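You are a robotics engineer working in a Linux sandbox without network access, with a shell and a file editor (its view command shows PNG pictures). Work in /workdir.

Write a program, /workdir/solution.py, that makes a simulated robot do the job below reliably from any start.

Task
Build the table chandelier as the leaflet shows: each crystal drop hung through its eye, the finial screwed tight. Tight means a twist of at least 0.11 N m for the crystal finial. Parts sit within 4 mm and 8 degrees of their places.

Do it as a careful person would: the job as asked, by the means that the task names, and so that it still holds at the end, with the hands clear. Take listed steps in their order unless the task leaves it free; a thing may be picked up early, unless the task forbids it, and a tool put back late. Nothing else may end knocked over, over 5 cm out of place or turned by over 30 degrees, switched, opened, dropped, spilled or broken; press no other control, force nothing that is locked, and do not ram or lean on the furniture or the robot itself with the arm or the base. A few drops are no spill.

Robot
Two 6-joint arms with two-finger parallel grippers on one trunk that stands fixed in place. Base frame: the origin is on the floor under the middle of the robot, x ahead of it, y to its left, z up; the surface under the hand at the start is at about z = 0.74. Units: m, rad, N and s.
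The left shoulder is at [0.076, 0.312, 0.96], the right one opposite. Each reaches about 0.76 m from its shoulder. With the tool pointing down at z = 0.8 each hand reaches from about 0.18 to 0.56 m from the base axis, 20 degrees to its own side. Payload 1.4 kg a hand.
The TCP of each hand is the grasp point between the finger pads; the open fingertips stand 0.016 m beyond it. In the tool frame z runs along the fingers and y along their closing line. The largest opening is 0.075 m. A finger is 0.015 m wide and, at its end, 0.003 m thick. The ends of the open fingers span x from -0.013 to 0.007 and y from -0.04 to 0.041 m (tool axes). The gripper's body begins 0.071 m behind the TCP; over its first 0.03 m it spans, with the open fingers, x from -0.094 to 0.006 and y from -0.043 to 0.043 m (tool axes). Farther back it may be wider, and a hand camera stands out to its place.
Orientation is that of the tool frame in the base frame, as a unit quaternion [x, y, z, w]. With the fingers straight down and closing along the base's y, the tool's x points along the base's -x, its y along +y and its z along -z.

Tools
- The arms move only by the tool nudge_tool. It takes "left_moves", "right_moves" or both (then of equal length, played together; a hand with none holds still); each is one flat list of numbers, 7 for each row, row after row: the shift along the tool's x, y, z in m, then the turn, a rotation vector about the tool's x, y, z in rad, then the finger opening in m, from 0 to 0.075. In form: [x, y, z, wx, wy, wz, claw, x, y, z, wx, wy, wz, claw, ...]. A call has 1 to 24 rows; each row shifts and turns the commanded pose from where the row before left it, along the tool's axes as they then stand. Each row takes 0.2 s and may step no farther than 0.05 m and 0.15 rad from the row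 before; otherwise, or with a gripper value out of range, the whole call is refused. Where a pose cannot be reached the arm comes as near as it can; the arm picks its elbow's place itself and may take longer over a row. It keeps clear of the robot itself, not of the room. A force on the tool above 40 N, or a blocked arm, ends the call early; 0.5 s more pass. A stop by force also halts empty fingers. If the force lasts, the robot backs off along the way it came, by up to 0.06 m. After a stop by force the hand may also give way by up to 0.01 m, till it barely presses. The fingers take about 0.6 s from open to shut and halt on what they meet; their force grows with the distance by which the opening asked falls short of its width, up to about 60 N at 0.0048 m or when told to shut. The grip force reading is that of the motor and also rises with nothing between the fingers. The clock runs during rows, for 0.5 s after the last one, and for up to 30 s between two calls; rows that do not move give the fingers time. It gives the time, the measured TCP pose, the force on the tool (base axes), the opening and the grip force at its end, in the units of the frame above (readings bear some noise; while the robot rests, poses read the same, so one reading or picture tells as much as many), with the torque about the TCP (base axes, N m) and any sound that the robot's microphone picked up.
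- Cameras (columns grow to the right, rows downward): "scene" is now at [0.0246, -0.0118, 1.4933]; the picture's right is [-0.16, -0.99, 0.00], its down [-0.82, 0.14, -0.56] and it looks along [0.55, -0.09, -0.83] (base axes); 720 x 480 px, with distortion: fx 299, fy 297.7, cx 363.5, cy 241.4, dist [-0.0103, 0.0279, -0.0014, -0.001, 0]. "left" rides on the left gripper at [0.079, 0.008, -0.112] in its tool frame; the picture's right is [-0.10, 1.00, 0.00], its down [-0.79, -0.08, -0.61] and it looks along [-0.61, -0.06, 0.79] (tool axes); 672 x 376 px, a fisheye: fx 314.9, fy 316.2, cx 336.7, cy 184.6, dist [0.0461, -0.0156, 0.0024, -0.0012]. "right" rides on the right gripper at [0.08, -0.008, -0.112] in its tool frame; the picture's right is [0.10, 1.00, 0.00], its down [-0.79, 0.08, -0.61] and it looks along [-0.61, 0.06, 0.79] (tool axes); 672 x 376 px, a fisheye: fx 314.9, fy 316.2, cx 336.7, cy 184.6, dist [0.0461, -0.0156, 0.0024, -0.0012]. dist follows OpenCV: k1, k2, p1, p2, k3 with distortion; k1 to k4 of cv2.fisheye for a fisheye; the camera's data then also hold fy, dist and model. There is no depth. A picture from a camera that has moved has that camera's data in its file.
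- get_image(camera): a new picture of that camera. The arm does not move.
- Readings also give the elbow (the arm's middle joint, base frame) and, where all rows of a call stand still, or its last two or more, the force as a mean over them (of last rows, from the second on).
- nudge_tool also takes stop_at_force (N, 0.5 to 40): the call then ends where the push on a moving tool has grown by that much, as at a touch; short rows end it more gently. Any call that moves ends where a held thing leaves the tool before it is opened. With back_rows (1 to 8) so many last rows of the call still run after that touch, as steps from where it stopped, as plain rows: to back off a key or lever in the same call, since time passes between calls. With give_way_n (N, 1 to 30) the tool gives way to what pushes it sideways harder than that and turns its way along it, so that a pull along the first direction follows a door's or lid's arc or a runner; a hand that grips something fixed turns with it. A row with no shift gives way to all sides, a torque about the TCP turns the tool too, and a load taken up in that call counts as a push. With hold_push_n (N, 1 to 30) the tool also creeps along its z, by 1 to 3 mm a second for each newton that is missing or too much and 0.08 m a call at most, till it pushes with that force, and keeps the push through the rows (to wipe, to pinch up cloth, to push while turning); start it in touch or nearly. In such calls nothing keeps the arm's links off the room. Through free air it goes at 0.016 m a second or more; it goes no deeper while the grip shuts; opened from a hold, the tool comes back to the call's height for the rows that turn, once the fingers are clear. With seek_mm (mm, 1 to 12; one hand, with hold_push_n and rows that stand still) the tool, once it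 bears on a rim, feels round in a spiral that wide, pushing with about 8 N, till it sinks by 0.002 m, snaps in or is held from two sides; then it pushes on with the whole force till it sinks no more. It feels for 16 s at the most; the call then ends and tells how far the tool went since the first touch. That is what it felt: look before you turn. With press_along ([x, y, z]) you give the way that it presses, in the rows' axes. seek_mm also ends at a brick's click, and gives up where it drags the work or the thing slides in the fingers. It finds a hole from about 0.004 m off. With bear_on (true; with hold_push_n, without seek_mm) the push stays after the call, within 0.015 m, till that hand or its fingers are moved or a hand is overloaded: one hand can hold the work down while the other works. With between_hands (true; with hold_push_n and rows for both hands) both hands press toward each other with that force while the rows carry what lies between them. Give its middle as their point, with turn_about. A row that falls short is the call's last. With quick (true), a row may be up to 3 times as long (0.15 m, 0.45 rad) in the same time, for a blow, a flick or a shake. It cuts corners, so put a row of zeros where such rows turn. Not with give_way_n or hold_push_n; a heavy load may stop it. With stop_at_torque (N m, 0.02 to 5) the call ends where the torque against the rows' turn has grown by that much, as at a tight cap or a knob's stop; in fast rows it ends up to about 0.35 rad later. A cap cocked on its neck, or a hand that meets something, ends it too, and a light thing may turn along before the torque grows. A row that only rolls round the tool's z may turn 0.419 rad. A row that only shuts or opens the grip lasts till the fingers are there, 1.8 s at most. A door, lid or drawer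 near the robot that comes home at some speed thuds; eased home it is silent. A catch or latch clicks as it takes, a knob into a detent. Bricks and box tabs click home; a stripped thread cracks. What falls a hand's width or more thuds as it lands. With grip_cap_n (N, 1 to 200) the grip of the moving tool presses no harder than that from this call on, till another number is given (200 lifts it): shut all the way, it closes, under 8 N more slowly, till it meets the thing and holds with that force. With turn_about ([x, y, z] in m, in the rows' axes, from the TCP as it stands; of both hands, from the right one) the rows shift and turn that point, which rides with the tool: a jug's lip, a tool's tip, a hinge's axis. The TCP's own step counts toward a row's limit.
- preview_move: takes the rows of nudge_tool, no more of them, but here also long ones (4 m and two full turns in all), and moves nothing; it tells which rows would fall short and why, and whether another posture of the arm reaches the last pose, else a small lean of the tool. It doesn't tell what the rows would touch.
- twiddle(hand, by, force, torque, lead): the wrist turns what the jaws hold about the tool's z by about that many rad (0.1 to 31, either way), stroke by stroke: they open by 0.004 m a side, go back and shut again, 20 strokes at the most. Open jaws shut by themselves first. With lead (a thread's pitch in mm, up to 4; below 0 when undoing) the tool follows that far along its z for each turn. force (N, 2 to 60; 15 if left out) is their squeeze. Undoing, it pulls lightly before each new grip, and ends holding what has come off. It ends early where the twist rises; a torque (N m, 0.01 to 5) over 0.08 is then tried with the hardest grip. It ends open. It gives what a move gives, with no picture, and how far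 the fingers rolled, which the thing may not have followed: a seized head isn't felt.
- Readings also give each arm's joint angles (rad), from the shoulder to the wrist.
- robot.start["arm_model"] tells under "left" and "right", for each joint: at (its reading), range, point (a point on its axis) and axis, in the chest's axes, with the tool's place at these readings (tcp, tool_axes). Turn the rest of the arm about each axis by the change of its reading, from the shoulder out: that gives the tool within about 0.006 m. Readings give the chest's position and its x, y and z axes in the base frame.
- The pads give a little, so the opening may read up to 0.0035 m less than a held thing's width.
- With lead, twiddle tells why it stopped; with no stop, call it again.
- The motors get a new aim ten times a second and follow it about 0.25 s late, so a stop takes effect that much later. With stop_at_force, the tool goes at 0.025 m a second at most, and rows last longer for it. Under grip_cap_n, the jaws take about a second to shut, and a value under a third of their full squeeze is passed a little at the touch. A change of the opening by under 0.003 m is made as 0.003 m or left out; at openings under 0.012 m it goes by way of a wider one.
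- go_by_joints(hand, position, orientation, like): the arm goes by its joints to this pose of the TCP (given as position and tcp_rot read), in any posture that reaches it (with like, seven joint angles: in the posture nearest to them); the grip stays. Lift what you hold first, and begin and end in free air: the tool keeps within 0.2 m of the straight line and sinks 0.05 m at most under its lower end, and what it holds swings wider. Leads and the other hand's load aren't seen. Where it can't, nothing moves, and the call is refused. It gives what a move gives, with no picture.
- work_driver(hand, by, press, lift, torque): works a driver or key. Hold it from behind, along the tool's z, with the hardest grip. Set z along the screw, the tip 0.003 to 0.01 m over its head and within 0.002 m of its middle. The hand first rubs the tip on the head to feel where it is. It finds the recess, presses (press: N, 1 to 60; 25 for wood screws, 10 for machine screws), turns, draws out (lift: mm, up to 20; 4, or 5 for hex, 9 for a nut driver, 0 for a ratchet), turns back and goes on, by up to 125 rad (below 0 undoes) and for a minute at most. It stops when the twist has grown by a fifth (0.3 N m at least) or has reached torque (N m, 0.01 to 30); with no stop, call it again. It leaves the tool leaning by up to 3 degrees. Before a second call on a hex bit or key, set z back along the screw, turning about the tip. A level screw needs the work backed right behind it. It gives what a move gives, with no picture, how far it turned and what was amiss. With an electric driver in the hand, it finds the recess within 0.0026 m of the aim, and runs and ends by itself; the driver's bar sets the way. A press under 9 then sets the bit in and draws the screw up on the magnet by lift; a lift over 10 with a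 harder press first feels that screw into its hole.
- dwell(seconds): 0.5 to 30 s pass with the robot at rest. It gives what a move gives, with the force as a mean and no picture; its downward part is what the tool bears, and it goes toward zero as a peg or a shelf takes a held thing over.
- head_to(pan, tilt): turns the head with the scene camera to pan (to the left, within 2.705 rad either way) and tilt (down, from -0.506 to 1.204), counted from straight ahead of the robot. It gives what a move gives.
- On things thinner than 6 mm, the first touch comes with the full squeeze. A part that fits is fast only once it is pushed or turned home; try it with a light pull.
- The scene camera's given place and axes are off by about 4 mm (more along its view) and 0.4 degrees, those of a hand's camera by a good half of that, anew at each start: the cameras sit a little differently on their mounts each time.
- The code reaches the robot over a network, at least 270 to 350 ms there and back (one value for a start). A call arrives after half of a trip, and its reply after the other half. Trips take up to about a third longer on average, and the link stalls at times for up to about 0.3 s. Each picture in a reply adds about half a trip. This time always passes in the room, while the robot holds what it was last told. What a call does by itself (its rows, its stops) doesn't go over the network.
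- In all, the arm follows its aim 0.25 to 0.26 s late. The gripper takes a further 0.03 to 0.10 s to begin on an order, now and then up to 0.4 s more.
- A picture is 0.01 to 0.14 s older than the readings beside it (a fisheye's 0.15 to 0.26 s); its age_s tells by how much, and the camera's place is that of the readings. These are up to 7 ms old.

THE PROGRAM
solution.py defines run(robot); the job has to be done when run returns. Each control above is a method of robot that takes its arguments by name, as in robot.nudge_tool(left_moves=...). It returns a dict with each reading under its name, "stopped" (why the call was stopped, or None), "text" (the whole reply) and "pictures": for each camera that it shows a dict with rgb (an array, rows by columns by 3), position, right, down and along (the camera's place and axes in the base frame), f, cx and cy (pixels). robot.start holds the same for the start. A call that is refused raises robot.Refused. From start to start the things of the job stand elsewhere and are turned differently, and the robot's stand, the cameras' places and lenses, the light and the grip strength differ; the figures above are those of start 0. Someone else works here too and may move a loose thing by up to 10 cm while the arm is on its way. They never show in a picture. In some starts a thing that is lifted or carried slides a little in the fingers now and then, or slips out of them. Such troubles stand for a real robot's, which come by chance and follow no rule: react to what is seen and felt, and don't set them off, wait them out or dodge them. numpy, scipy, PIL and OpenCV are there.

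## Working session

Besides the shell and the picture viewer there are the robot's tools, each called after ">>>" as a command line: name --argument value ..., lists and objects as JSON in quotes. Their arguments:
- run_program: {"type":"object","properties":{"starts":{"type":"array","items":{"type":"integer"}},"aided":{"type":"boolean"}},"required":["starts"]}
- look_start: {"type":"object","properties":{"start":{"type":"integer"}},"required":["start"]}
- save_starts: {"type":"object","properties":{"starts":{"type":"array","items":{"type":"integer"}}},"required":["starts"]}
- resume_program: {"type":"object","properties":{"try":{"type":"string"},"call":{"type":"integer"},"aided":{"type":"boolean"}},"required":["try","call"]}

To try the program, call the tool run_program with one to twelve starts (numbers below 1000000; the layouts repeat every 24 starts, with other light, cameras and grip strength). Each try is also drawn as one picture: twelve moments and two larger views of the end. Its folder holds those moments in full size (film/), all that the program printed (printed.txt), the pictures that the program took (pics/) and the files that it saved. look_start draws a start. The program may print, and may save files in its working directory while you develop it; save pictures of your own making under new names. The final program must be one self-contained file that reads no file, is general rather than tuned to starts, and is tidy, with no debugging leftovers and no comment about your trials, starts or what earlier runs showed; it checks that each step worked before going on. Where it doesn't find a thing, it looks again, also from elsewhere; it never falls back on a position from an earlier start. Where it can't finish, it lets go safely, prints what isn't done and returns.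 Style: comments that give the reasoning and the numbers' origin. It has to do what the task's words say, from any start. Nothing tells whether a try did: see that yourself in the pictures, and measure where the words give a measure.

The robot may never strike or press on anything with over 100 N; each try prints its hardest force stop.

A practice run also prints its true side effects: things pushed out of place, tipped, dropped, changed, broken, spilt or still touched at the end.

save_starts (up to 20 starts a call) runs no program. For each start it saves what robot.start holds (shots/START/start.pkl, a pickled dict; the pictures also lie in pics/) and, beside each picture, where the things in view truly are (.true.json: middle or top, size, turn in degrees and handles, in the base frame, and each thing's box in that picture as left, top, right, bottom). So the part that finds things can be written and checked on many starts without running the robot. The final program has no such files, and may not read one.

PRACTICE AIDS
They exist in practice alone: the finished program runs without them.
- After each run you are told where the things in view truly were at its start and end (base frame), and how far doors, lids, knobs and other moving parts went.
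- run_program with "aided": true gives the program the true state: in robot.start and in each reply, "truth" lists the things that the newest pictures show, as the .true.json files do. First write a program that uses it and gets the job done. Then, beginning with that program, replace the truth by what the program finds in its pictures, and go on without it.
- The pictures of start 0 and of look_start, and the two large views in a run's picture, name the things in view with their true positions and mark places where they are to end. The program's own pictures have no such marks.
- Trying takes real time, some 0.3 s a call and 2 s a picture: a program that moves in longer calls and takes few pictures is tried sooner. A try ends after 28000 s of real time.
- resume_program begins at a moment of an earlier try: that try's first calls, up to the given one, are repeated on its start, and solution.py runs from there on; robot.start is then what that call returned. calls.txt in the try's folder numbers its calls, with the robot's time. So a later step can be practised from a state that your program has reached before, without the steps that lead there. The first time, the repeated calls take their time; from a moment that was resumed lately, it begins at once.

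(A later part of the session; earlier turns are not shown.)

```bash
cd /workdir && wc -l src/*.py && cat src/10_geometry.py src/20_shapes.py
```

```text
   167 src/10_geometry.py
   174 src/20_shapes.py
   295 src/30_vision.py
   201 src/40_belief.py
   301 src/50_hand.py
   231 src/60_workshop.py
   233 src/70_seeker.py
   230 src/75_handler.py
   285 src/80_job.py
  2117 total
from itertools import product

import cv2
import numpy as np
from scipy.spatial import ConvexHull
from scipy.spatial.transform import Rotation

MM = 0.001
DEG = np.pi / 180
X, Y, Z = np.eye(3)


# ---------------------------------------------------------------------------
# Geometry. A pose is a 4 x 4 matrix; a small change of pose is six numbers,
# the shift and then the turn about the pose's own origin, in the base's axes.
# ---------------------------------------------------------------------------

def norm(v):
    return np.linalg.norm(v, axis=-1)


def unit(v):
    v = np.asarray(v, float)
    return v / np.maximum(norm(v), 1e-12)[..., None]


def turn(vector):
    return cv2.Rodrigues(np.array(vector, float))[0]


def turn_of(R):
    return Rotation.from_matrix(R).as_rotvec()


def turn_between(a, b):
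    """The shortest turn that takes the direction a to the direction b."""
    axis = np.cross(a, b)
    return turn(unit(axis) * np.arctan2(norm(axis), np.dot(a, b)))


def pose(place=(0, 0, 0), R=np.eye(3)):
    T = np.eye(4)
    T[:3, :3], T[:3, 3] = R, place
    return T


def standing(place, yaw=0.0):
    return pose(place, turn(yaw * Z))


def spin(yaw):
    return pose(R=turn(yaw * Z))


def inverse(T):
    return pose(-T[:3, :3].T @ T[:3, 3], T[:3, :3].T)


def carry(T, points):
    return np.asarray(points) @ T[:3, :3].T + T[:3, 3]


def shifted(T, by):
    return pose(T[:3, 3] + by, T[:3, :3])


def changed(T, change):
    return pose(T[:3, 3] + change[:3], turn(change[3:]) @ T[:3, :3])


def change_between(start, end):
    return np.r_[end[:3, 3] - start[:3, 3], turn_of(end[:3, :3] @ start[:3, :3].T)]


def yaw_of(T):
    return np.arctan2(T[1, 0] - T[0, 1], T[0, 0] + T[1, 1])


def tilt_of(T):
    return np.arccos(np.clip(T[2, 2], -1, 1))


def wrap(angle, period=2 * np.pi):
    return (angle + period / 2) % period - period / 2


def radial(angles):
    angles = np.asarray(angles, float)
    return np.stack([np.cos(angles), np.sin(angles), 0 * angles], -1)


FINGERS_DOWN = np.diag([-1.0, 1.0, -1.0])


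def attitude(yaw, pitch):
    """Tool axes with the camera looking toward `yaw` and the fingers leaning
    forward from straight down by `pitch`; the closing line stays level."""
    return turn(yaw * Z) @ turn(-pitch * Y) @ FINGERS_DOWN


def heading_of(T):
    """The yaw and pitch of a tool pose, as `attitude` takes them."""
    yaw = np.arctan2(-T[0, 1], T[1, 1])
    return yaw, np.arctan2(T[:3, 2] @ radial(yaw), -T[2, 2])


class Linkage:
    """One arm's kinematics in closed form: a turn about the vertical, three
    parallel pitch joints, and a yaw and a roll joint that meet in the wrist.
    A link is a complex number, height + i * reach, at zero joint readings."""

    JOINTS = [0, 1, 3, 4, 5, 6]     # the third of the seven readings is no joint

    def __init__(self, model, chest):
        self.mirrored = model["axis"][0][2] < 0
        at = self.angles(model["at"])
        points = np.array(model["point"])[self.JOINTS] + chest
        roll_axis = unit(model["axis"][6])
        wrist = points[5] + roll_axis * ((points[4] - points[5]) @ roll_axis)
        self.limits = np.sort([self.angles(end) for end in np.transpose(model["range"])], axis=0).T
        self.base = np.r_[points[0, :2], points[1, 2]]
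        spans = np.diff([self.base, *points[1:4], wrist], axis=0)
        pitches = np.r_[0, np.cumsum(at[1:4])]
        self.links = (spans[:, 2] + 1j * (spans @ radial(at[0]))) * np.exp(-1j * pitches)
        self.tcp = np.array(model["tool_axes"]) @ (model["tcp"] + chest - wrist)

    def angles(self, readings):
        """The left arm counts three of its joints the other way round."""
        q = np.array(readings, float)[self.JOINTS]
        return np.array([-q[0], *q[1:4], np.pi - q[4], -q[5]]) if self.mirrored else q

    def forward(self, q):
        """The tool's pose, and a point on and the direction of each joint's axis."""
        ends = np.cumsum(self.links * np.exp(1j * np.r_[0, np.cumsum(q[1:4])]))
        ends = self.base + np.outer(ends.imag, radial(q[0])) + np.outer(ends.real, Z)
        pitched = turn(q[0] * Z) @ turn((q[1:4].sum() - np.pi) * Y)
        R = pitched @ turn((np.pi / 2 - q[4]) * X) @ turn(-q[5] * Z) @ FINGERS_DOWN
        axes = np.array([Z, *[pitched[:, 1]] * 3, -pitched[:, 0], R[:, 2]])
        return pose(ends[3] + R @ self.tcp, R), np.vstack([self.base, ends, ends[3]]), axes

    def solve(self, T):
        """Joint angles for a tool pose (elbow up), and how much room they leave,
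        in rad, to the joints' limits and to a stretched arm; below 0 if none."""
        wrist = T[:3, 3] - T[:3, :3] @ self.tcp - self.base
        swing = np.arctan2(wrist[1], wrist[0])
        R = turn(-swing * Z) @ T[:3, :3] @ FINGERS_DOWN
        pitch = np.pi + np.arctan2(R[0, 2], R[2, 2])
        offset, upper, fore, last = self.links
        span = wrist[2] + 1j * np.hypot(*wrist[:2]) - offset - last * np.exp(1j * pitch)
        cosine = (abs(span) ** 2 - abs(upper) ** 2 - abs(fore) ** 2) / (2 * abs(upper * fore))
        bend = np.arccos(np.clip(cosine, -1, 1))
        elbow = bend - np.angle(fore / upper)
        shoulder = np.angle(span / (upper + fore * np.exp(1j * elbow)))
        q = np.array([swing, shoulder, elbow, pitch - shoulder - elbow,
                      np.pi / 2 + np.arcsin(np.clip(R[1, 2], -1, 1)), -np.arctan2(R[1, 0], R[1, 1])])
        stretch = bend - 0.3 - max(cosine - 1, 0)
        return q, min(stretch, (q - self.limits[:, 0]).min(), (self.limits[:, 1] - q).min())

    def weight_torques(self, q):
        """The arm's weight about each joint in N m, from masses usual for an arm
        of this size. Only its course matters: its effect is calibrated."""
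        T, points, axes = self.forward(q)
        places = np.array([points[1:3].mean(0), points[2:4].mean(0), points[4], carry(T, [-0.04, 0, -0.08])])
        weights = 9.81 * np.array([1.3, 1.0, 0.75, 0.6])
        carried = np.arange(6)[:, None] <= [1, 2, 3, 5]
        levers = np.einsum("jk,jmk->jm", np.cross(axes, Z), places - points[:, None])
        return (levers * carried) @ weights


# ---------------------------------------------------------------------------
# The things, each made of convex parts. The sizes are those of the kit and the
# gripper, measured in pictures; lists of sizes are in millimetres.
# ---------------------------------------------------------------------------

TABLE = 0.74
MAT_TOP = TABLE + 10 * MM

COLLAR_TOP = 92.5 * MM      # of the foot: the large star rests here
STEM_SIDE = 9.7 * MM
STEM_SHOULDER = 172 * MM    # where the square stem begins to taper to its thread
THREAD_START, STEM_TOP, THREAD_RADIUS = 178 * MM, 188.2 * MM, 3.4 * MM
HUB_HEIGHT, HUB_RADIUS = 18 * MM, 12.7 * MM
EYE_TOP, EYE_RADIUS, EYE_HOLE = 3.7 * MM, 10.3 * MM, 5.5 * MM
SPACER_HEIGHT, SPACER_RADIUS = 50 * MM, 14.5 * MM
BEAD_RADIUS = 8.7 * MM
BEAD_RISE = 11 * MM         # a drop's bead has its middle this high above what it hangs in
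DROP_REACH = {"pink": 62.5 * MM, "clear": 78.5 * MM, "purple": 46 * MM}     # bead's middle to tip
FINIAL_RADIUS = 15.2 * MM
SLEEVE_RADIUS, SLEEVE_END = 9.2 * MM, 24.7 * MM       # the end as counted from the ball's middle
RACK_ROWS = {"purple": -75 * MM, "pink": 0.0, "clear": 75 * MM}
RACK_HOLES = np.array([-66, -22, 22, 66]) * MM
PEGS = {"large star": (0.055, 0.02, 0.01), "small star": (-0.075, 0.038, 0.01),     # in the mat's frame
        "spacer": (-0.035, -0.07, 0.01), "finial": (-0.1, -0.07, 0.01)}
LEAFLET_LEAN = 32 * DEG
RACK_TIPS = 20 * MM         # the drops' tips hang this high above the table


class Part:
    """A convex piece. `stuff` tells how its outline shows in a picture, `form`
    which simple solid stands in for it when clearances are reckoned, and
    `trust` how exactly its size is known (0: it only hides other parts)."""

    def __init__(self, stuff, form, points, at=np.eye(4), trust=1.0, hole=0.0):
        self.stuff, self.form, self.at, self.trust, self.hole = stuff, form, at, trust, hole
        self.points = np.array(points, float)
        low, high = self.points.min(0), self.points.max(0)
        self.middle, self.half = (low + high) / 2, (high - low) / 2

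    def moved(self, T):
        return Part(self.stuff, self.form, self.points, T @ self.at, self.trust, self.hole)

    def distance(self, points):
        """From points, given in the thing's frame, to this part."""
        local = np.abs(carry(inverse(self.at), points) - self.middle)
        if self.form == "ball":
            return norm(local) - self.half[2]
        if self.form == "round":
            beyond = np.c_[norm(local[:, :2]), local[:, 2]] - self.half[1:]
        else:
            beyond = local - self.half
        return norm(np.maximum(beyond, 0)) + np.minimum(beyond.max(1), 0)


def lathe(stuff, profile, place=(0, 0, 0), sides=32, form="round", **more):
    """A round part from its (radius, height) pairs in metres."""
    ring = radial(np.arange(sides) * 2 * np.pi / sides)
    return Part(stuff, form, np.vstack([r * ring + z * Z for r, z in profile]), pose(place), **more)


def ball(stuff, radius, place=(0, 0, 0), **more):
    profile = [(radius * np.sin(a), radius * np.cos(a)) for a in np.linspace(0, np.pi, 17)]
    return lathe(stuff, profile, place, form="ball", **more)


def block(stuff, xs, ys, zs, at=np.eye(4), **more):
    return Part(stuff, "box", [(x, y, z) for x in xs for y in ys for z in zs], at, **more)


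def mm(*values):
    return np.array(values, float) * MM


def foot_parts(with_stem=True):
    """The square stem counts only while its yaw is known and the spacer's glass doesn't distort it."""
    side = np.array([-STEM_SIDE, STEM_SIDE]) / 2
    parts = [lathe("gold", mm((59.7, 0), (59.7, 5), (57, 8)), sides=64, trust=0.5),
             lathe("white", mm((56, 8), (56, 11)), trust=0),
             lathe("gold", mm((51, 9), (26, 15), (11.2, 23.5)), trust=0),
             lathe("gold", mm((11.2, 23.5), (7.5, 37.3))),
             lathe("gold", mm((7.5, 37.3), (13.2, 52.8), (7.6, 67.8))),
             lathe("gold", mm((7.6, 67.8), (7.5, 81.6))),
             lathe("gold", [mm(7.5, 81.6), mm(13.5, 88.6), (13.7 * MM, COLLAR_TOP)]),
             lathe("gold", [(STEM_SIDE / 2, STEM_SHOULDER), (THREAD_RADIUS, THREAD_START)], trust=0),
             lathe("gold", [(THREAD_RADIUS, THREAD_START), (THREAD_RADIUS, STEM_TOP)])]
    joints = np.linspace(COLLAR_TOP, STEM_SHOULDER, 5)      # in lengths, so that they sort by depth
    return parts + [block("gold", side, side, zs, trust=float(with_stem)) for zs in zip(joints, joints[1:])]


def star_parts(eyes):
    parts = [lathe("gold", [(HUB_RADIUS, 0), (HUB_RADIUS, HUB_HEIGHT)])]
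    for eye in eyes:
        parts.append(lathe("gold", [(EYE_RADIUS, 0), (EYE_RADIUS, EYE_TOP)], eye, hole=EYE_HOLE))
        parts.append(block("gold", (HUB_RADIUS, norm(eye) - EYE_RADIUS), mm(-2.5, 2.5), mm(0, 7),
                           spin(np.arctan2(eye[1], eye[0])), trust=0))
    return parts


def drop_parts(colour, alone=False):
    """A drop about the middle of its bead. While it hangs in something, only the bead shows well."""
    reach = DROP_REACH[colour]
    return [ball({"clear": "white"}.get(colour, colour), BEAD_RADIUS, trust=1 - 0.5 * alone),
            lathe("gold", [(8.8 * MM, -BEAD_RISE), (8.8 * MM, 2.5 * MM - BEAD_RISE)], trust=float(alone)),
            lathe("gold", [(4.5 * MM, -BEAD_RISE), (4.5 * MM, -18 * MM)], trust=float(alone)),
            lathe("glass", [(5 * MM, -18 * MM), (5 * MM, 12 * MM - reach), (0, -reach)], trust=0.5 * alone)]


def rack_place(colour, hole):
    return np.array([RACK_ROWS[colour], RACK_HOLES[hole], RACK_TIPS + DROP_REACH[colour]])


def rack_parts():
    parts = [block("wood", mm(-100, 100), mm(-100, 100), mm(0, 10), trust=0.3)]
    for colour, x in RACK_ROWS.items():
        top, xs = rack_place(colour, 0)[2] - BEAD_RISE, x + mm(-11, 11)
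        parts.append(block("wood", xs, mm(-100, 100), (top - 6 * MM, top), trust=0.3))
        parts += [block("wood", xs, ys, (10 * MM, top - 6 * MM), trust=0.3) for ys in mm((-100, -92), (92, 100))]
    return parts


def mat_parts():
    return [block("dark", mm(-130, 130), mm(-100, 100), (0, MAT_TOP - TABLE)),
            *(lathe("wood", mm((4, 0), (4, 9)), peg, sides=8, trust=0) for peg in PEGS.values())]


def leaflet_parts():
    """An A3 sheet that leans back from its lower edge."""
    return [block("white", mm(0, 2), mm(-210, 210), mm(0, 297), pose(R=turn(LEAFLET_LEAN * Y)))]


def spacer_parts():
    """About its middle."""
    half = [(10 * MM, SPACER_HEIGHT / 2), (SPACER_RADIUS, 13 * MM)]
    return [lathe("glass", half + [(r, -z) for r, z in half])]


def finial_parts():
    """About the middle of its ball."""
    return [ball("glass", FINIAL_RADIUS),
            lathe("steel", [(SLEEVE_RADIUS, -SLEEVE_END), (SLEEVE_RADIUS, -12 * MM)])]


# A finger is a wedge, straight on the camera's side (x = 7) and slanted on the far
# side. Each row: z, the far edge's x, and how far the inner and the outer face lie
# beyond the opening.
FINGER = mm((15.1, -5.5, 0.14, 2.6), (-11.5, -27.7, 0.8, 7.3), (-48.7, -63.2, 3.75, 22.8), (-71, -94, 4, 24))


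def gripper_parts(opening, side):
    """In the tool's frame; the left gripper (side 1) is the right one mirrored."""
    parts = [block("dark", mm(-94, 8), mm(-46, 46), mm(-92, -71), trust=0),
             block("dark", mm(-78, -10), mm(-34, 34), mm(-200, -92), trust=0),
             block("dark", mm(-25, 10), side * (opening / 2 + mm(24, -35)), mm(-78, -64), trust=0)]
    for sign in (-1, 1):
        for k in range(3):
            corners = [(x, sign * (opening / 2 + y), z) for z, far, *ys in FINGER[k:k + 2] for x in (far, 7 * MM) for y in ys]
            parts.append(Part("dark", "box", corners, trust=float(k < 2)))
    return parts


CAMERA_PARTS = [block("dark", mm(64, 106), mm(-22, 22), mm(-142, -99), trust=0),
                block("dark", mm(-10, 70), mm(-12, 12), mm(-136, -112), trust=0)]
FINGER_RACKS = block("dark", mm(-94, 8), mm(-30, 30), mm(-78, -64), trust=0)      # all the room that they slide in

# The robot's own plate, shoulders and mast, as far out as it keeps its hands from them.
BODY_PARTS = [block("dark", (-0.3, 0.155), (-0.45, 0.45), (0.6, 0.89)), lathe("dark", [(0.08, 0.6), (0.08, 1.5)]),
              *(lathe("dark", [(0.085, 0.6), (0.085, 1.0)], (0.06, y, 0)) for y in (-0.3, 0.3))]

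QUARTERS = radial(np.arange(4) * np.pi / 2)
EYES = {"pink": 54 * MM * QUARTERS @ turn(45 * DEG * Z).T,      # in their star's frame, whose
        "clear": 76 * MM * QUARTERS,                            # axes are those of its square hole
        "purple": 38 * MM * QUARTERS}
```

```bash
cd /workdir && cat src/30_vision.py src/40_belief.py
```

```text
# ---------------------------------------------------------------------------
# Seeing: a thing's outline is drawn from its parts, looked for in the picture
# over a grid of poses, and then fitted to the picture's edges.
# ---------------------------------------------------------------------------

# The colour measure that falls across the outline of each stuff, going outward.
# Outlines of other stuffs are sought as any edge of colour or brightness.
ANY, YELLOW, MAGENTA = range(3)
SHOWS_IN = {"gold": YELLOW, "wood": YELLOW, "pink": MAGENTA, "purple": MAGENTA}


def sample(image, pixels):
    """Interpolated values at an (n, m, 2) array of pixels; 0 outside the image."""
    return cv2.remap(image, pixels.astype(np.float32), None, cv2.INTER_LINEAR)


class Picture:
    def __init__(self, data, camera=None):
        self.focal = np.array([data["f"], data["fy"]])
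        self.centre = np.array([data["cx"], data["cy"]])
        self.dist, self.fisheye = data["dist"], data["model"] == "fisheye"
        self.camera = camera if camera is not None else pose(
            data["position"], Rotation.from_matrix(np.c_[data["right"], data["down"], data["along"]]).as_matrix())
        self.rgb = data["rgb"].astype(np.float32)
        red, green, blue = cv2.split(self.rgb)
        # Colour measures are taken relative to the brightness, so that shade and
        # gleam change them little; the 70 keeps dark places from counting too much.
        light = ((red + green + blue) / 3 + 70) * 0.75
        self.measures = {ANY: 0.6 * np.log(self.rgb + 25),
                         YELLOW: ((red + green) / 2 - blue) / light,
                         MAGENTA: 1.5 * ((red + blue) / 2 - green) / light}
        self.clear = np.zeros(red.shape, np.uint8)      # 1 where the gripper hides nothing
        self.clear[4:-4, 4:-4] = 1
        self.fields = {}

    @property
    def eye(self):
        return self.camera[:3, 3]

    def project(self, points):
        x, y, z = np.moveaxis((points - self.eye) @ self.camera[:3, :3], -1, 0)
        k = self.dist
        if self.fisheye:
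            r = np.hypot(x, y) + 1e-9
            a = np.arctan2(r, z)
            s = a * a
            gain = a * (1 + s * (k[0] + s * (k[1] + s * (k[2] + s * k[3])))) / r
            x, y = x * gain, y * gain
        else:
            x, y = np.clip([x, y] / np.maximum(z, 1e-3), -2, 2)
            s = x * x + y * y
            gain = 1 + s * (k[0] + s * (k[1] + s * k[4]))
            x, y = (x * gain + 2 * k[2] * x * y + k[3] * (s + 2 * x * x),
                    y * gain + 2 * k[3] * x * y + k[2] * (s + 2 * y * y))
        return np.stack([x, y], -1) * self.focal + self.centre

    def across(self, points, outward):
        """Pixels of outline points, the outward direction there, and pixels per metre along it."""
        pixels = self.project(points)
        step = (self.project(points + 1e-4 * outward) - pixels) / 1e-4
        return pixels, unit(step), norm(step)

    def look_up(self, image, pixels):
        column, row = np.moveaxis(np.rint(pixels).astype(np.intp), -1, 0)
        return image[np.clip(row, 0, image.shape[0] - 1), np.clip(column, 0, image.shape[1] - 1)]

    def hide(self, parts, T, margin=3):
        cover = np.zeros_like(self.clear)
        for part in parts:
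            paint(cover, [self.project(silhouette(part, T, self)[0])], 1)
        self.clear[cv2.dilate(cover, np.ones((2 * margin + 1,) * 2, np.uint8)) > 0] = 0
        self.fields = {}

    def field(self, measure, blur):
        """The edges' directions as complex numbers of size up to 1, so that a faint
        edge counts nearly as much as a strong one. Edges that may go either way
        have their angle doubled: clutter then adds up to nothing for them too."""
        if (measure, blur) not in self.fields:
            smooth = cv2.GaussianBlur(self.measures[measure], (0, 0), max(0.7, 0.6 * blur))
            slope = -(cv2.Sobel(smooth, -1, 1, 0) + 1j * cv2.Sobel(smooth, -1, 0, 1)) / 8
            if measure == ANY:
                field = (slope ** 2).sum(2) / ((np.abs(slope) ** 2).sum(2) + (0.02 / blur) ** 2)
            else:
                field = slope / np.hypot(np.abs(slope), 0.08 / blur)
            field = field * self.clear
            self.fields[measure, blur] = cv2.GaussianBlur(field.real, (0, 0), 0.4 * blur) \
                + 1j * cv2.GaussianBlur(field.imag, (0, 0), 0.4 * blur)
        return self.fields[measure, blur]

    def glitter(self):
        """How much fine detail there is at each pixel: 0.25 for the camera's grain, up to 1."""
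        if "glitter" not in self.fields:
            grey = np.log(self.rgb.mean(2) + 25)
            detail = np.abs(cv2.GaussianBlur(grey, (0, 0), 0.7) - cv2.GaussianBlur(grey, (0, 0), 1.5))
            detail = cv2.GaussianBlur(detail, (0, 0), 1.2)
            self.fields["glitter"] = np.where(self.clear, detail / (detail + 3 * np.median(detail) + 1e-4), np.nan)
        return self.fields["glitter"]


def paint(image, loops, value):
    cv2.fillPoly(image, [np.rint(8 * loop).astype(np.int32) for loop in loops if len(loop)], value, shift=3)


def silhouette(part, T, picture, spacing=3.0):
    """Points round a part's outline, `spacing` pixels apart, and the outward directions."""
    points = carry(T @ part.at, part.points) - picture.eye
    middle = points.mean(0)
    flat = points @ turn_between(Z, middle)
    hull = cv2.convexHull((flat[:, :2] / np.maximum(flat[:, 2:], 1e-3)).astype(np.float32), returnPoints=False).ravel()
    loop = points[np.r_[hull, hull[0]]]
    along = np.r_[0, np.cumsum(norm(np.diff(unit(loop), axis=0)))]
    count = max(8, int(along[-1] * picture.focal[0] / spacing))
    where = np.interp((np.arange(count) + 0.5) * along[-1] / count, along, np.arange(len(loop)))
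    first = np.minimum(where.astype(int), len(hull) - 1)
    side = loop[first + 1] - loop[first]
    points = loop[first] + (where - first)[:, None] * side
    outward = unit(np.cross(points, side))
    return points + picture.eye, outward * -np.sign(outward @ middle)[:, None]


def opening_outline(part, T, picture, spacing=3.0):
    """The same for what is seen through a ring: the near half of its hole's upper
    edge and the far half of its lower edge, as far as neither hides the other."""
    T = T @ part.at
    eye, height = carry(inverse(T), picture.eye), 2 * part.half[2] - 0.7 * MM      # the hole is chamfered
    overlap = height * norm(eye[:2]) / max(eye[2], 1e-6) / (2 * part.hole)
    if overlap > 0.7:
        return np.empty((0, 3)), np.empty((0, 3))
    count = max(3, int(2 * np.arccos(overlap) * part.hole * picture.focal[0] / norm(eye) / spacing))
    arc = radial(np.arctan2(eye[1], eye[0]) + np.arccos(overlap) * np.linspace(-1, 1, count + 2)[1:-1])
    points = np.vstack([part.hole * arc + height * Z, -part.hole * arc])
    inward = unit(np.cross(points - eye, np.cross(Z, points)))
    inward *= -np.sign(np.sum(inward[:, :2] * points[:, :2], 1))[:, None]
    return carry(T, points), inward @ T[:3, :3].T


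class Outline:
    """The stretches of a thing's outline that should show in a picture, in the
    thing's frame. All parts, with those of `others` (pairs of parts and pose),
    are painted from far to near; a stretch counts where nothing covers it and
    what lies behind it is of another colour."""

    def __init__(self, picture, parts, T, others=(), spacing=3.0):
        drawn = [(part, T, True) for part in parts]
        drawn += [(part, where, False) for more, where in others for part in more]
        # Along a ray, what is nearer the camera's height is nearer the camera.
        ways = np.array([carry(where @ part.at, part.middle) for part, where, _ in drawn]) - picture.eye
        drawn = [drawn[k] for k in np.argsort(-np.abs(ways[:, 2]) - 0.1 * norm(ways))]
        layers, stuffs, found = np.zeros(picture.clear.shape, np.int16), [""], []
        for part, where, own in drawn:
            loops = [silhouette(part, where, picture, spacing)]
            if part.hole:
                loops.append(opening_outline(part, where, picture, spacing))
            if part.stuff != "glass" or part.trust:
                paint(layers, [picture.project(points) for points, _ in loops], len(stuffs))
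            if own and part.trust:
                found += [np.c_[points, outward, np.tile([len(stuffs), SHOWS_IN.get(part.stuff, ANY), part.trust],
                                                         (len(points), 1))] for points, outward in loops]
            stuffs.append(str(SHOWS_IN.get(part.stuff, part.stuff)))
        found, stuffs = np.vstack(found), np.array(stuffs)
        layer = found[:, 6].astype(int)
        pixels, normals, _ = picture.across(found[:, :3], found[:, 3:6])
        inside, outside = (picture.look_up(layers, pixels + step * normals) for step in (-1.5, 2.0))
        found = found[(inside <= layer) & (outside <= layer) & ((stuffs[outside] != stuffs[layer]) | (outside == layer))]
        self.points, self.outward = carry(inverse(T), found[:, :3]), found[:, 3:6] @ T[:3, :3]
        self.measure, self.trust = found[:, 7].astype(int), found[:, 8]

    def at(self, T):
        return carry(T, self.points), self.outward @ T[:3, :3].T

    def scores(self, picture, T, shifts, blur, most=120):
        """How well the picture's edges bear the outline out (1: fully) for each shift."""
        points, outward = self.at(T)
        chosen = np.unique(np.linspace(0, len(points) - 1, min(most, len(points))).astype(int))
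        total = np.zeros(len(shifts))
        for measure in np.unique(self.measure[chosen]):
            some = chosen[self.measure[chosen] == measure]
            pixels, normals, _ = picture.across(points[some] + shifts[:, None], outward[some])
            direction = (normals[..., 0] - 1j * normals[..., 1]) ** (2 if measure == ANY else 1)
            total += (picture.look_up(picture.field(measure, blur), pixels) * direction).real.sum(1)
        return total / max(len(chosen), 1)

    def glitters(self, picture, T, shifts, most=48):
        """For each shift, how much more fine detail there is just inside the outline than a little outside. Cut
        glass has a faint edge but glitters all along it, as a shadow does not; uneven rims count for less."""
        chosen = np.unique(np.linspace(0, len(self.points) - 1, min(most, len(self.points))).astype(int))
        points, outward = (values[chosen] for values in self.at(T))
        inside, outside = (picture.look_up(picture.glitter(), picture.project(points + way * outward + shifts[:, None]))
                           for way in mm(-1, 4.5))
        contrast = np.nan_to_num(inside - outside)
        return contrast.mean(1) - contrast.std(1) / 2

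    def edges(self, picture, T, reach):
        """For each point: how many pixels outward the best edge within `reach` lies, its
        strength, how the point's pixel goes with a change of pose, and whether it's in view."""
        points, outward = self.at(T)
        pixels, normals, scale = picture.across(points, outward)
        steps = np.arange(-reach - 1.5, reach + 1.6, 0.5)
        lines = pixels[:, None] + steps[:, None] * normals[:, None]
        falls = np.zeros((len(points), len(steps) - 4))
        for measure in np.unique(self.measure):
            values = sample(picture.measures[measure], lines[self.measure == measure])
            fall = values[:, :-4] - values[:, 4:]
            falls[self.measure == measure] = norm(fall) if measure == ANY else fall
        steps = steps[3:-3]
        before, here, after = falls[:, :-2], falls[:, 1:-1], falls[:, 2:]
        peaks = np.where((here >= before) & (here > after), here, 0)
        best = np.arange(len(points)), np.argmax(peaks * np.exp(-0.4 * (steps / reach) ** 2), 1)
        fine = 0.25 * (before - after)[best] / np.minimum((before - 2 * here + after)[best], -1e-6)
        offsets = steps[best[1]] + np.clip(fine, -0.25, 0.25)
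        in_view = picture.look_up(picture.clear, pixels) > 0
        slopes = scale[:, None] * np.c_[outward, np.cross(points - T[:3, 3], outward)]
        return offsets, np.maximum(peaks[best], 0), slopes, in_view


class Fit:
    """The pose that best agrees with the picture's edges and with what was known
    before (`expected`, with covariance `doubt`), begun from `start`.
    `share` is the part of the outline in view that has an edge within a pixel."""

    def __init__(self, picture, parts, expected, doubt, start=None, others=(), reaches=(4, 2.5, 1.5, 1.5)):
        self.pose, self.doubt = expected if start is None else start, doubt
        self.share = self.count = self.in_view = 0
        # A seventh unknown: blur makes all of an outline look up to half a pixel fatter or thinner.
        known = np.zeros((7, 7))
        known[:6, :6], known[6, 6] = np.linalg.inv(doubt), 1 / 0.4 ** 2
        for round_, reach in enumerate(reaches):
            if round_ < 2:
                self.outline = Outline(picture, parts, self.pose, others)
            if len(self.outline.points) < 6:
                return
            offsets, strength, slopes, in_view = self.outline.edges(picture, self.pose, reach)
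            slopes = np.c_[slopes, np.ones(len(slopes))]
            sure = in_view * self.outline.trust * np.clip(strength / 0.15, 0, 1) ** 2
            # An edge is good to a third of a pixel; neighbours err alike, so that all
            # together count as no more than some thirty independent ones.
            sure = sure / 0.33 ** 2 / max(3, sure.sum() / 30)
            off = np.r_[change_between(expected, self.pose), 0]
            change = np.zeros(7)
            for width in np.geomspace(reach, 0.35 * reach, 4):
                weights = sure / (1 + ((offsets - slopes @ change) / width) ** 2) ** 2
                normal = known + slopes.T @ (weights[:, None] * slopes)
                change = np.linalg.solve(normal, slopes.T @ (weights * offsets) - known @ off)
            self.pose, self.doubt = changed(self.pose, change[:6]), np.linalg.inv(normal)[:6, :6]
        agreed = in_view & (strength > 0.05) & (np.abs(offsets - slopes @ change) < 1)
        self.count, self.in_view = agreed.sum(), in_view.sum()
        self.share = self.count / max(self.in_view, 1)


def grid(reach, step):
    """Level shifts, `step` apart, within `reach` (one number, or one for x and one for y)."""
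    xs, ys = (step * np.arange(-int(r / step), int(r / step) + 1) for r in np.broadcast_to(reach, 2))
    return np.stack(np.meshgrid(xs, ys, [0.0]), -1).reshape(-1, 3)


def search(picture, parts, poses, shifts, step, keep=1, apart=0.02):
    """The best of all `poses` moved by all `shifts` (which lie `step` apart), as a list
    of up to `keep` pairs of score and pose, no two nearer than `apart`."""
    blur = max(1.0, round(1.4 * step * picture.focal[0] / norm(poses[0][:3, 3] - picture.eye)) / 2)
    scores = np.array([Outline(picture, parts, T).scores(picture, T, shifts, blur) for T in poses])
    which, scores, best = scores.argmax(0), scores.max(0), []
    while len(best) < keep and scores.max() > 0:
        k = scores.argmax()
        best.append((scores[k], shifted(poses[which[k]], shifts[k])))
        scores[norm(shifts - shifts[k]) < apart] = 0
    return best


def locate(picture, parts, expected, doubt, others=()):
    """Fit a thing that is known roughly. Where the doubt spans more pixels than
    a fit pulls in, it is first searched for across the view, at several
    distances and turns, and the best three finds are fitted."""
    way = expected[:3, 3] - picture.eye
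    axes = turn_between(Z, way)
    sideways, upways, depth = np.sqrt(np.diag(axes.T @ doubt[:3, :3] @ axes))
    step = 2.5 * norm(way) / picture.focal[0]
    size = max(norm(carry(part.at, part.middle)[:2]) for part in parts)
    swing = np.sqrt(doubt[5, 5]) * size
    if max(sideways, upways, swing) < step / 2:
        return Fit(picture, parts, expected, doubt, others=others)
    depths = grid([min(1.5 * depth, 0.03), 0], 0.05 * norm(way))[:, 0]
    yaws = grid([2.5 * swing, 0], 1.5 * step)[:, 0] / max(size, step)
    shifts = grid(np.minimum(3.5 * np.array([sideways, upways]), 0.06), step) @ axes.T
    finds = [find for d in depths for yaw in yaws for find in
             search(picture, parts, [changed(expected, np.r_[d * unit(way), yaw * Z])], shifts, step)]
    finds = sorted(finds, key=lambda find: -find[0])[:3] or [(0, expected)]
    return max((Fit(picture, parts, expected, doubt, start, others, (6, 4, 2.5, 1.5, 1.5)) for _, start in finds),
               key=lambda fit: fit.count * fit.share)


def spread(shift, turn_):
    """A covariance from the standard deviations of a shift (mm) and a turn (degrees)."""
    return np.diag(np.r_[np.broadcast_to(shift, 3) * MM, np.broadcast_to(turn_, 3) * DEG] ** 2)


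# ---------------------------------------------------------------------------
# Knowing where things are. The arms' readings are off by millimetres and
# degrees, so one Kalman filter estimates each arm's errors together with the
# things' poses, and every picture improves both.
# ---------------------------------------------------------------------------

class Belief:
    def __init__(self):
        self.values, self.doubt = np.zeros(0), np.zeros((0, 0))

    def add(self, deviations, values=0.0):
        """New unknowns with these standard deviations; returns their indices."""
        known, count = len(self.values), len(deviations)
        self.values = np.r_[self.values, np.broadcast_to(values, count)]
        self.doubt = np.pad(self.doubt, (0, count))
        self.doubt[known:, known:] = np.diag(np.square(deviations))
        return np.arange(known, known + count)

    def fade(self, indices, kept, doubt):
        """Keep only a share of these unknowns, and add new doubt about them."""
        self.values[indices] *= kept
        self.doubt[indices] *= kept
        self.doubt[:, indices] *= kept
        self.doubt[np.ix_(indices, indices)] += doubt

    def measure(self, slopes, surprise, deviation):
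        """Take in that `slopes @ values` was found `surprise` larger than believed."""
        shared = self.doubt @ slopes
        gain = shared / (slopes @ shared + deviation ** 2)
        self.values += gain * surprise
        self.doubt -= np.outer(gain, shared)


class ArmModel:
    """Where an arm's tool and camera truly are at given readings. A joint's true
    angle is its reading, plus an offset, plus sag under the arm's weight, less
    its backlash in the direction it last went, plus a remainder that is only
    valid near the present posture."""

    DRIFT = 0.0015      # rad: the size of that remainder
    STEP = 0.0006       # rad: readings come in steps of 0.1 degrees

    def __init__(self, name, start, belief):
        self.name, self.belief = name, belief
        self.linkage = Linkage(start["arm_model"][name], np.array(start["chest position"]))
        self.side = 1 if name == "left" else -1
        # The camera's nominal place and axes on the gripper, from the robot's description.
        self.nominal_mount = pose(mm(79.5, 7.9 * self.side, -112), Rotation.from_euler(
            "ZYZ", [180 + 5.6 * self.side, 37.73, -90], degrees=True).as_matrix())
        self.offset = belief.add([0.02, 0.02, 0.02, 0.05, 0.04, 0.05])
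        self.sag = belief.add([1e-5, 0.0015, 0.002, 0.008, 0.01, 1e-5], [0, 0.0008, 0.0008, 0.004, 0, 0])
        self.backlash = belief.add(np.full(6, 0.0008), [0.0017, 0.0015, 0.0005, 0.0007, 0.001, 0.0011])
        self.remainder = belief.add(np.full(6, self.DRIFT))
        self.mount_error = belief.add(np.r_[mm(2, 2, 3), np.full(3, 0.25 * DEG)])
        self.base_error = belief.add(np.r_[mm(12, 6, 6), 0.005, 0.007, 1e-5])
        self.q = self.linkage.angles(start[name + "_joint angles"])
        self.last_way = np.zeros(6)     # -1 to 1: where each joint stands within its backlash

    def moved_to(self, q):
        self.last_way = self.way_after(self.last_way, q - self.q)
        kept = np.exp(-norm(q - self.q) / 0.6)
        self.belief.fade(self.remainder, kept, (1 - kept ** 2) * self.DRIFT ** 2 * np.eye(6))
        self.q = q

    @staticmethod
    def way_after(way, step):
        return np.clip(way + step / 0.003, -1, 1)

    def errors(self, q, way):
        v = self.belief.values
        return v[self.offset] + v[self.sag] * self.linkage.weight_torques(q) - v[self.backlash] * way + v[self.remainder]

    def solve(self, T):
        """True joint angles for a true tool pose, and the room that the readings then have."""
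        q, room = self.linkage.solve(inverse(self.stand) @ T)
        read = q - self.belief.values[self.offset]
        return q, min(room, (read - self.linkage.limits[:, 0]).min(), (self.linkage.limits[:, 1] - read).min())

    def frames(self):
        T, points, axes = self.linkage.forward(self.q + self.errors(self.q, self.last_way))
        stand = self.stand
        return stand @ T, carry(stand, points), axes @ stand[:3, :3].T

    @property
    def stand(self):
        """How the whole arm stands off its nominal place."""
        return changed(pose(self.linkage.base), self.belief.values[self.base_error]) @ pose(-self.linkage.base)

    @property
    def tool(self):
        return self.frames()[0]

    @property
    def mount(self):
        error = self.belief.values[self.mount_error]
        return self.nominal_mount @ pose(error[:3], turn(error[3:]))

    @property
    def camera(self):
        return self.tool @ self.mount

    def slopes(self, place, of_arm=True):
        """How a frame at `place` that rides on the camera changes with each unknown."""
        T, points, axes = self.frames()
        camera = T @ self.mount
        slopes, R = np.zeros((6, len(self.belief.values))), camera[:3, :3]
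        slopes[:, self.mount_error] = np.block([[R, np.cross(R.T, place - camera[:3, 3]).T], [0 * R, R]])
        if of_arm:
            joints = np.c_[np.cross(axes, place - points), axes].T
            slopes[:, self.offset] = slopes[:, self.remainder] = joints
            slopes[:, self.sag] = joints * self.linkage.weight_torques(self.q)
            slopes[:, self.backlash] = -joints * self.last_way
            slopes[:, self.base_error] = np.eye(6)
            slopes[:3, self.base_error[3:]] = np.cross(np.eye(3), place - points[0]).T
        return slopes


class Thing:
    """A rigid thing whose pose is among the belief's unknowns."""

    def __init__(self, name, parts, belief, symmetry=2 * np.pi, hold=None):
        self.name, self.parts, self.belief, self.hold = name, parts, belief, hold
        self.symmetry = symmetry        # the turn after which it looks the same; 0 if it is round
        self.guess, self.error = np.eye(4), belief.add(np.full(6, 0.01))
        self.lost = True                # it has to be looked for; until then it keeps its last pose
        self.base = None                # the thing that it rests on and moves with
        self.seat = None                # once it is built in: its proper pose in that one's frame

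    @property
    def pose(self):
        return changed(self.guess, self.belief.values[self.error])

    @property
    def place(self):
        return self.pose[:3, 3]

    @property
    def lies(self):
        return tilt_of(self.pose) > 30 * DEG

    @property
    def root(self):
        return self if self.base is None else self.base.root

    @property
    def home(self):
        """Its pose if it, and all below it, stood in the middle of their play."""
        return self.pose if self.seat is None else self.base.home @ self.seat

    def put(self, T, doubt, base=None):
        """Believe it to be at T; on a base it shares that one's doubt besides."""
        self.guess, self.base, self.lost = T, base, False
        self.belief.fade(self.error, 0.0, doubt)
        if base is not None:
            link, known = self.follows(base), self.belief.doubt
            shared = link @ known[base.error]
            known[self.error] += shared
            known[:, self.error] += shared.T
            known[np.ix_(self.error, self.error)] += shared[:, base.error] @ link.T

    def follows(self, base):
        """How its pose changes with that of a base that carries it."""
        return np.block([[np.eye(3), np.cross(np.eye(3), self.place - base.place).T], [np.zeros((3, 3)), np.eye(3)]])

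    def shake(self, doubt, riders=()):
        """It may have been moved this much, and its riders with it."""
        things = [self, *riders]
        links = np.vstack([thing.follows(self) for thing in things])
        self.belief.fade(np.concatenate([thing.error for thing in things]), 1.0, links @ doubt @ links.T)


class Sighting:
    """What the belief expects of a thing in an arm's picture, and the way to
    take in what was found there."""

    def __init__(self, arm, thing):
        self.arm, self.thing = arm, thing
        self.expected = self.seen_pose()
        slopes = -arm.slopes(self.expected[:3, 3], of_arm=thing is not None)
        if thing is not None:
            slopes[:, thing.error] = np.eye(6)
        self.shared = arm.belief.doubt @ slopes.T
        self.explained = slopes @ self.shared
        joints = slopes[:, arm.offset]
        self.doubt = self.explained + arm.STEP ** 2 * joints @ joints.T + spread(0.1, 0.03)

    def seen_pose(self):
        """With no thing, the sighting is of the arm's own fingers."""
        return self.arm.tool if self.thing is None else self.thing.pose

    def take_in(self, fit):
        belief, weight = self.arm.belief, np.linalg.inv(self.doubt)
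        gain = self.shared @ weight
        aim = changed(self.expected, self.explained @ weight @ change_between(self.expected, fit.pose))
        aim = inverse(self.arm.camera) @ aim
        for _ in range(3):      # the first corrections are too large for one linear step
            belief.values += gain @ change_between(self.seen_pose(), self.arm.camera @ aim)
        belief.doubt -= gain @ (self.doubt - fit.doubt) @ gain.T
        belief.doubt = (belief.doubt + belief.doubt.T) / 2
```

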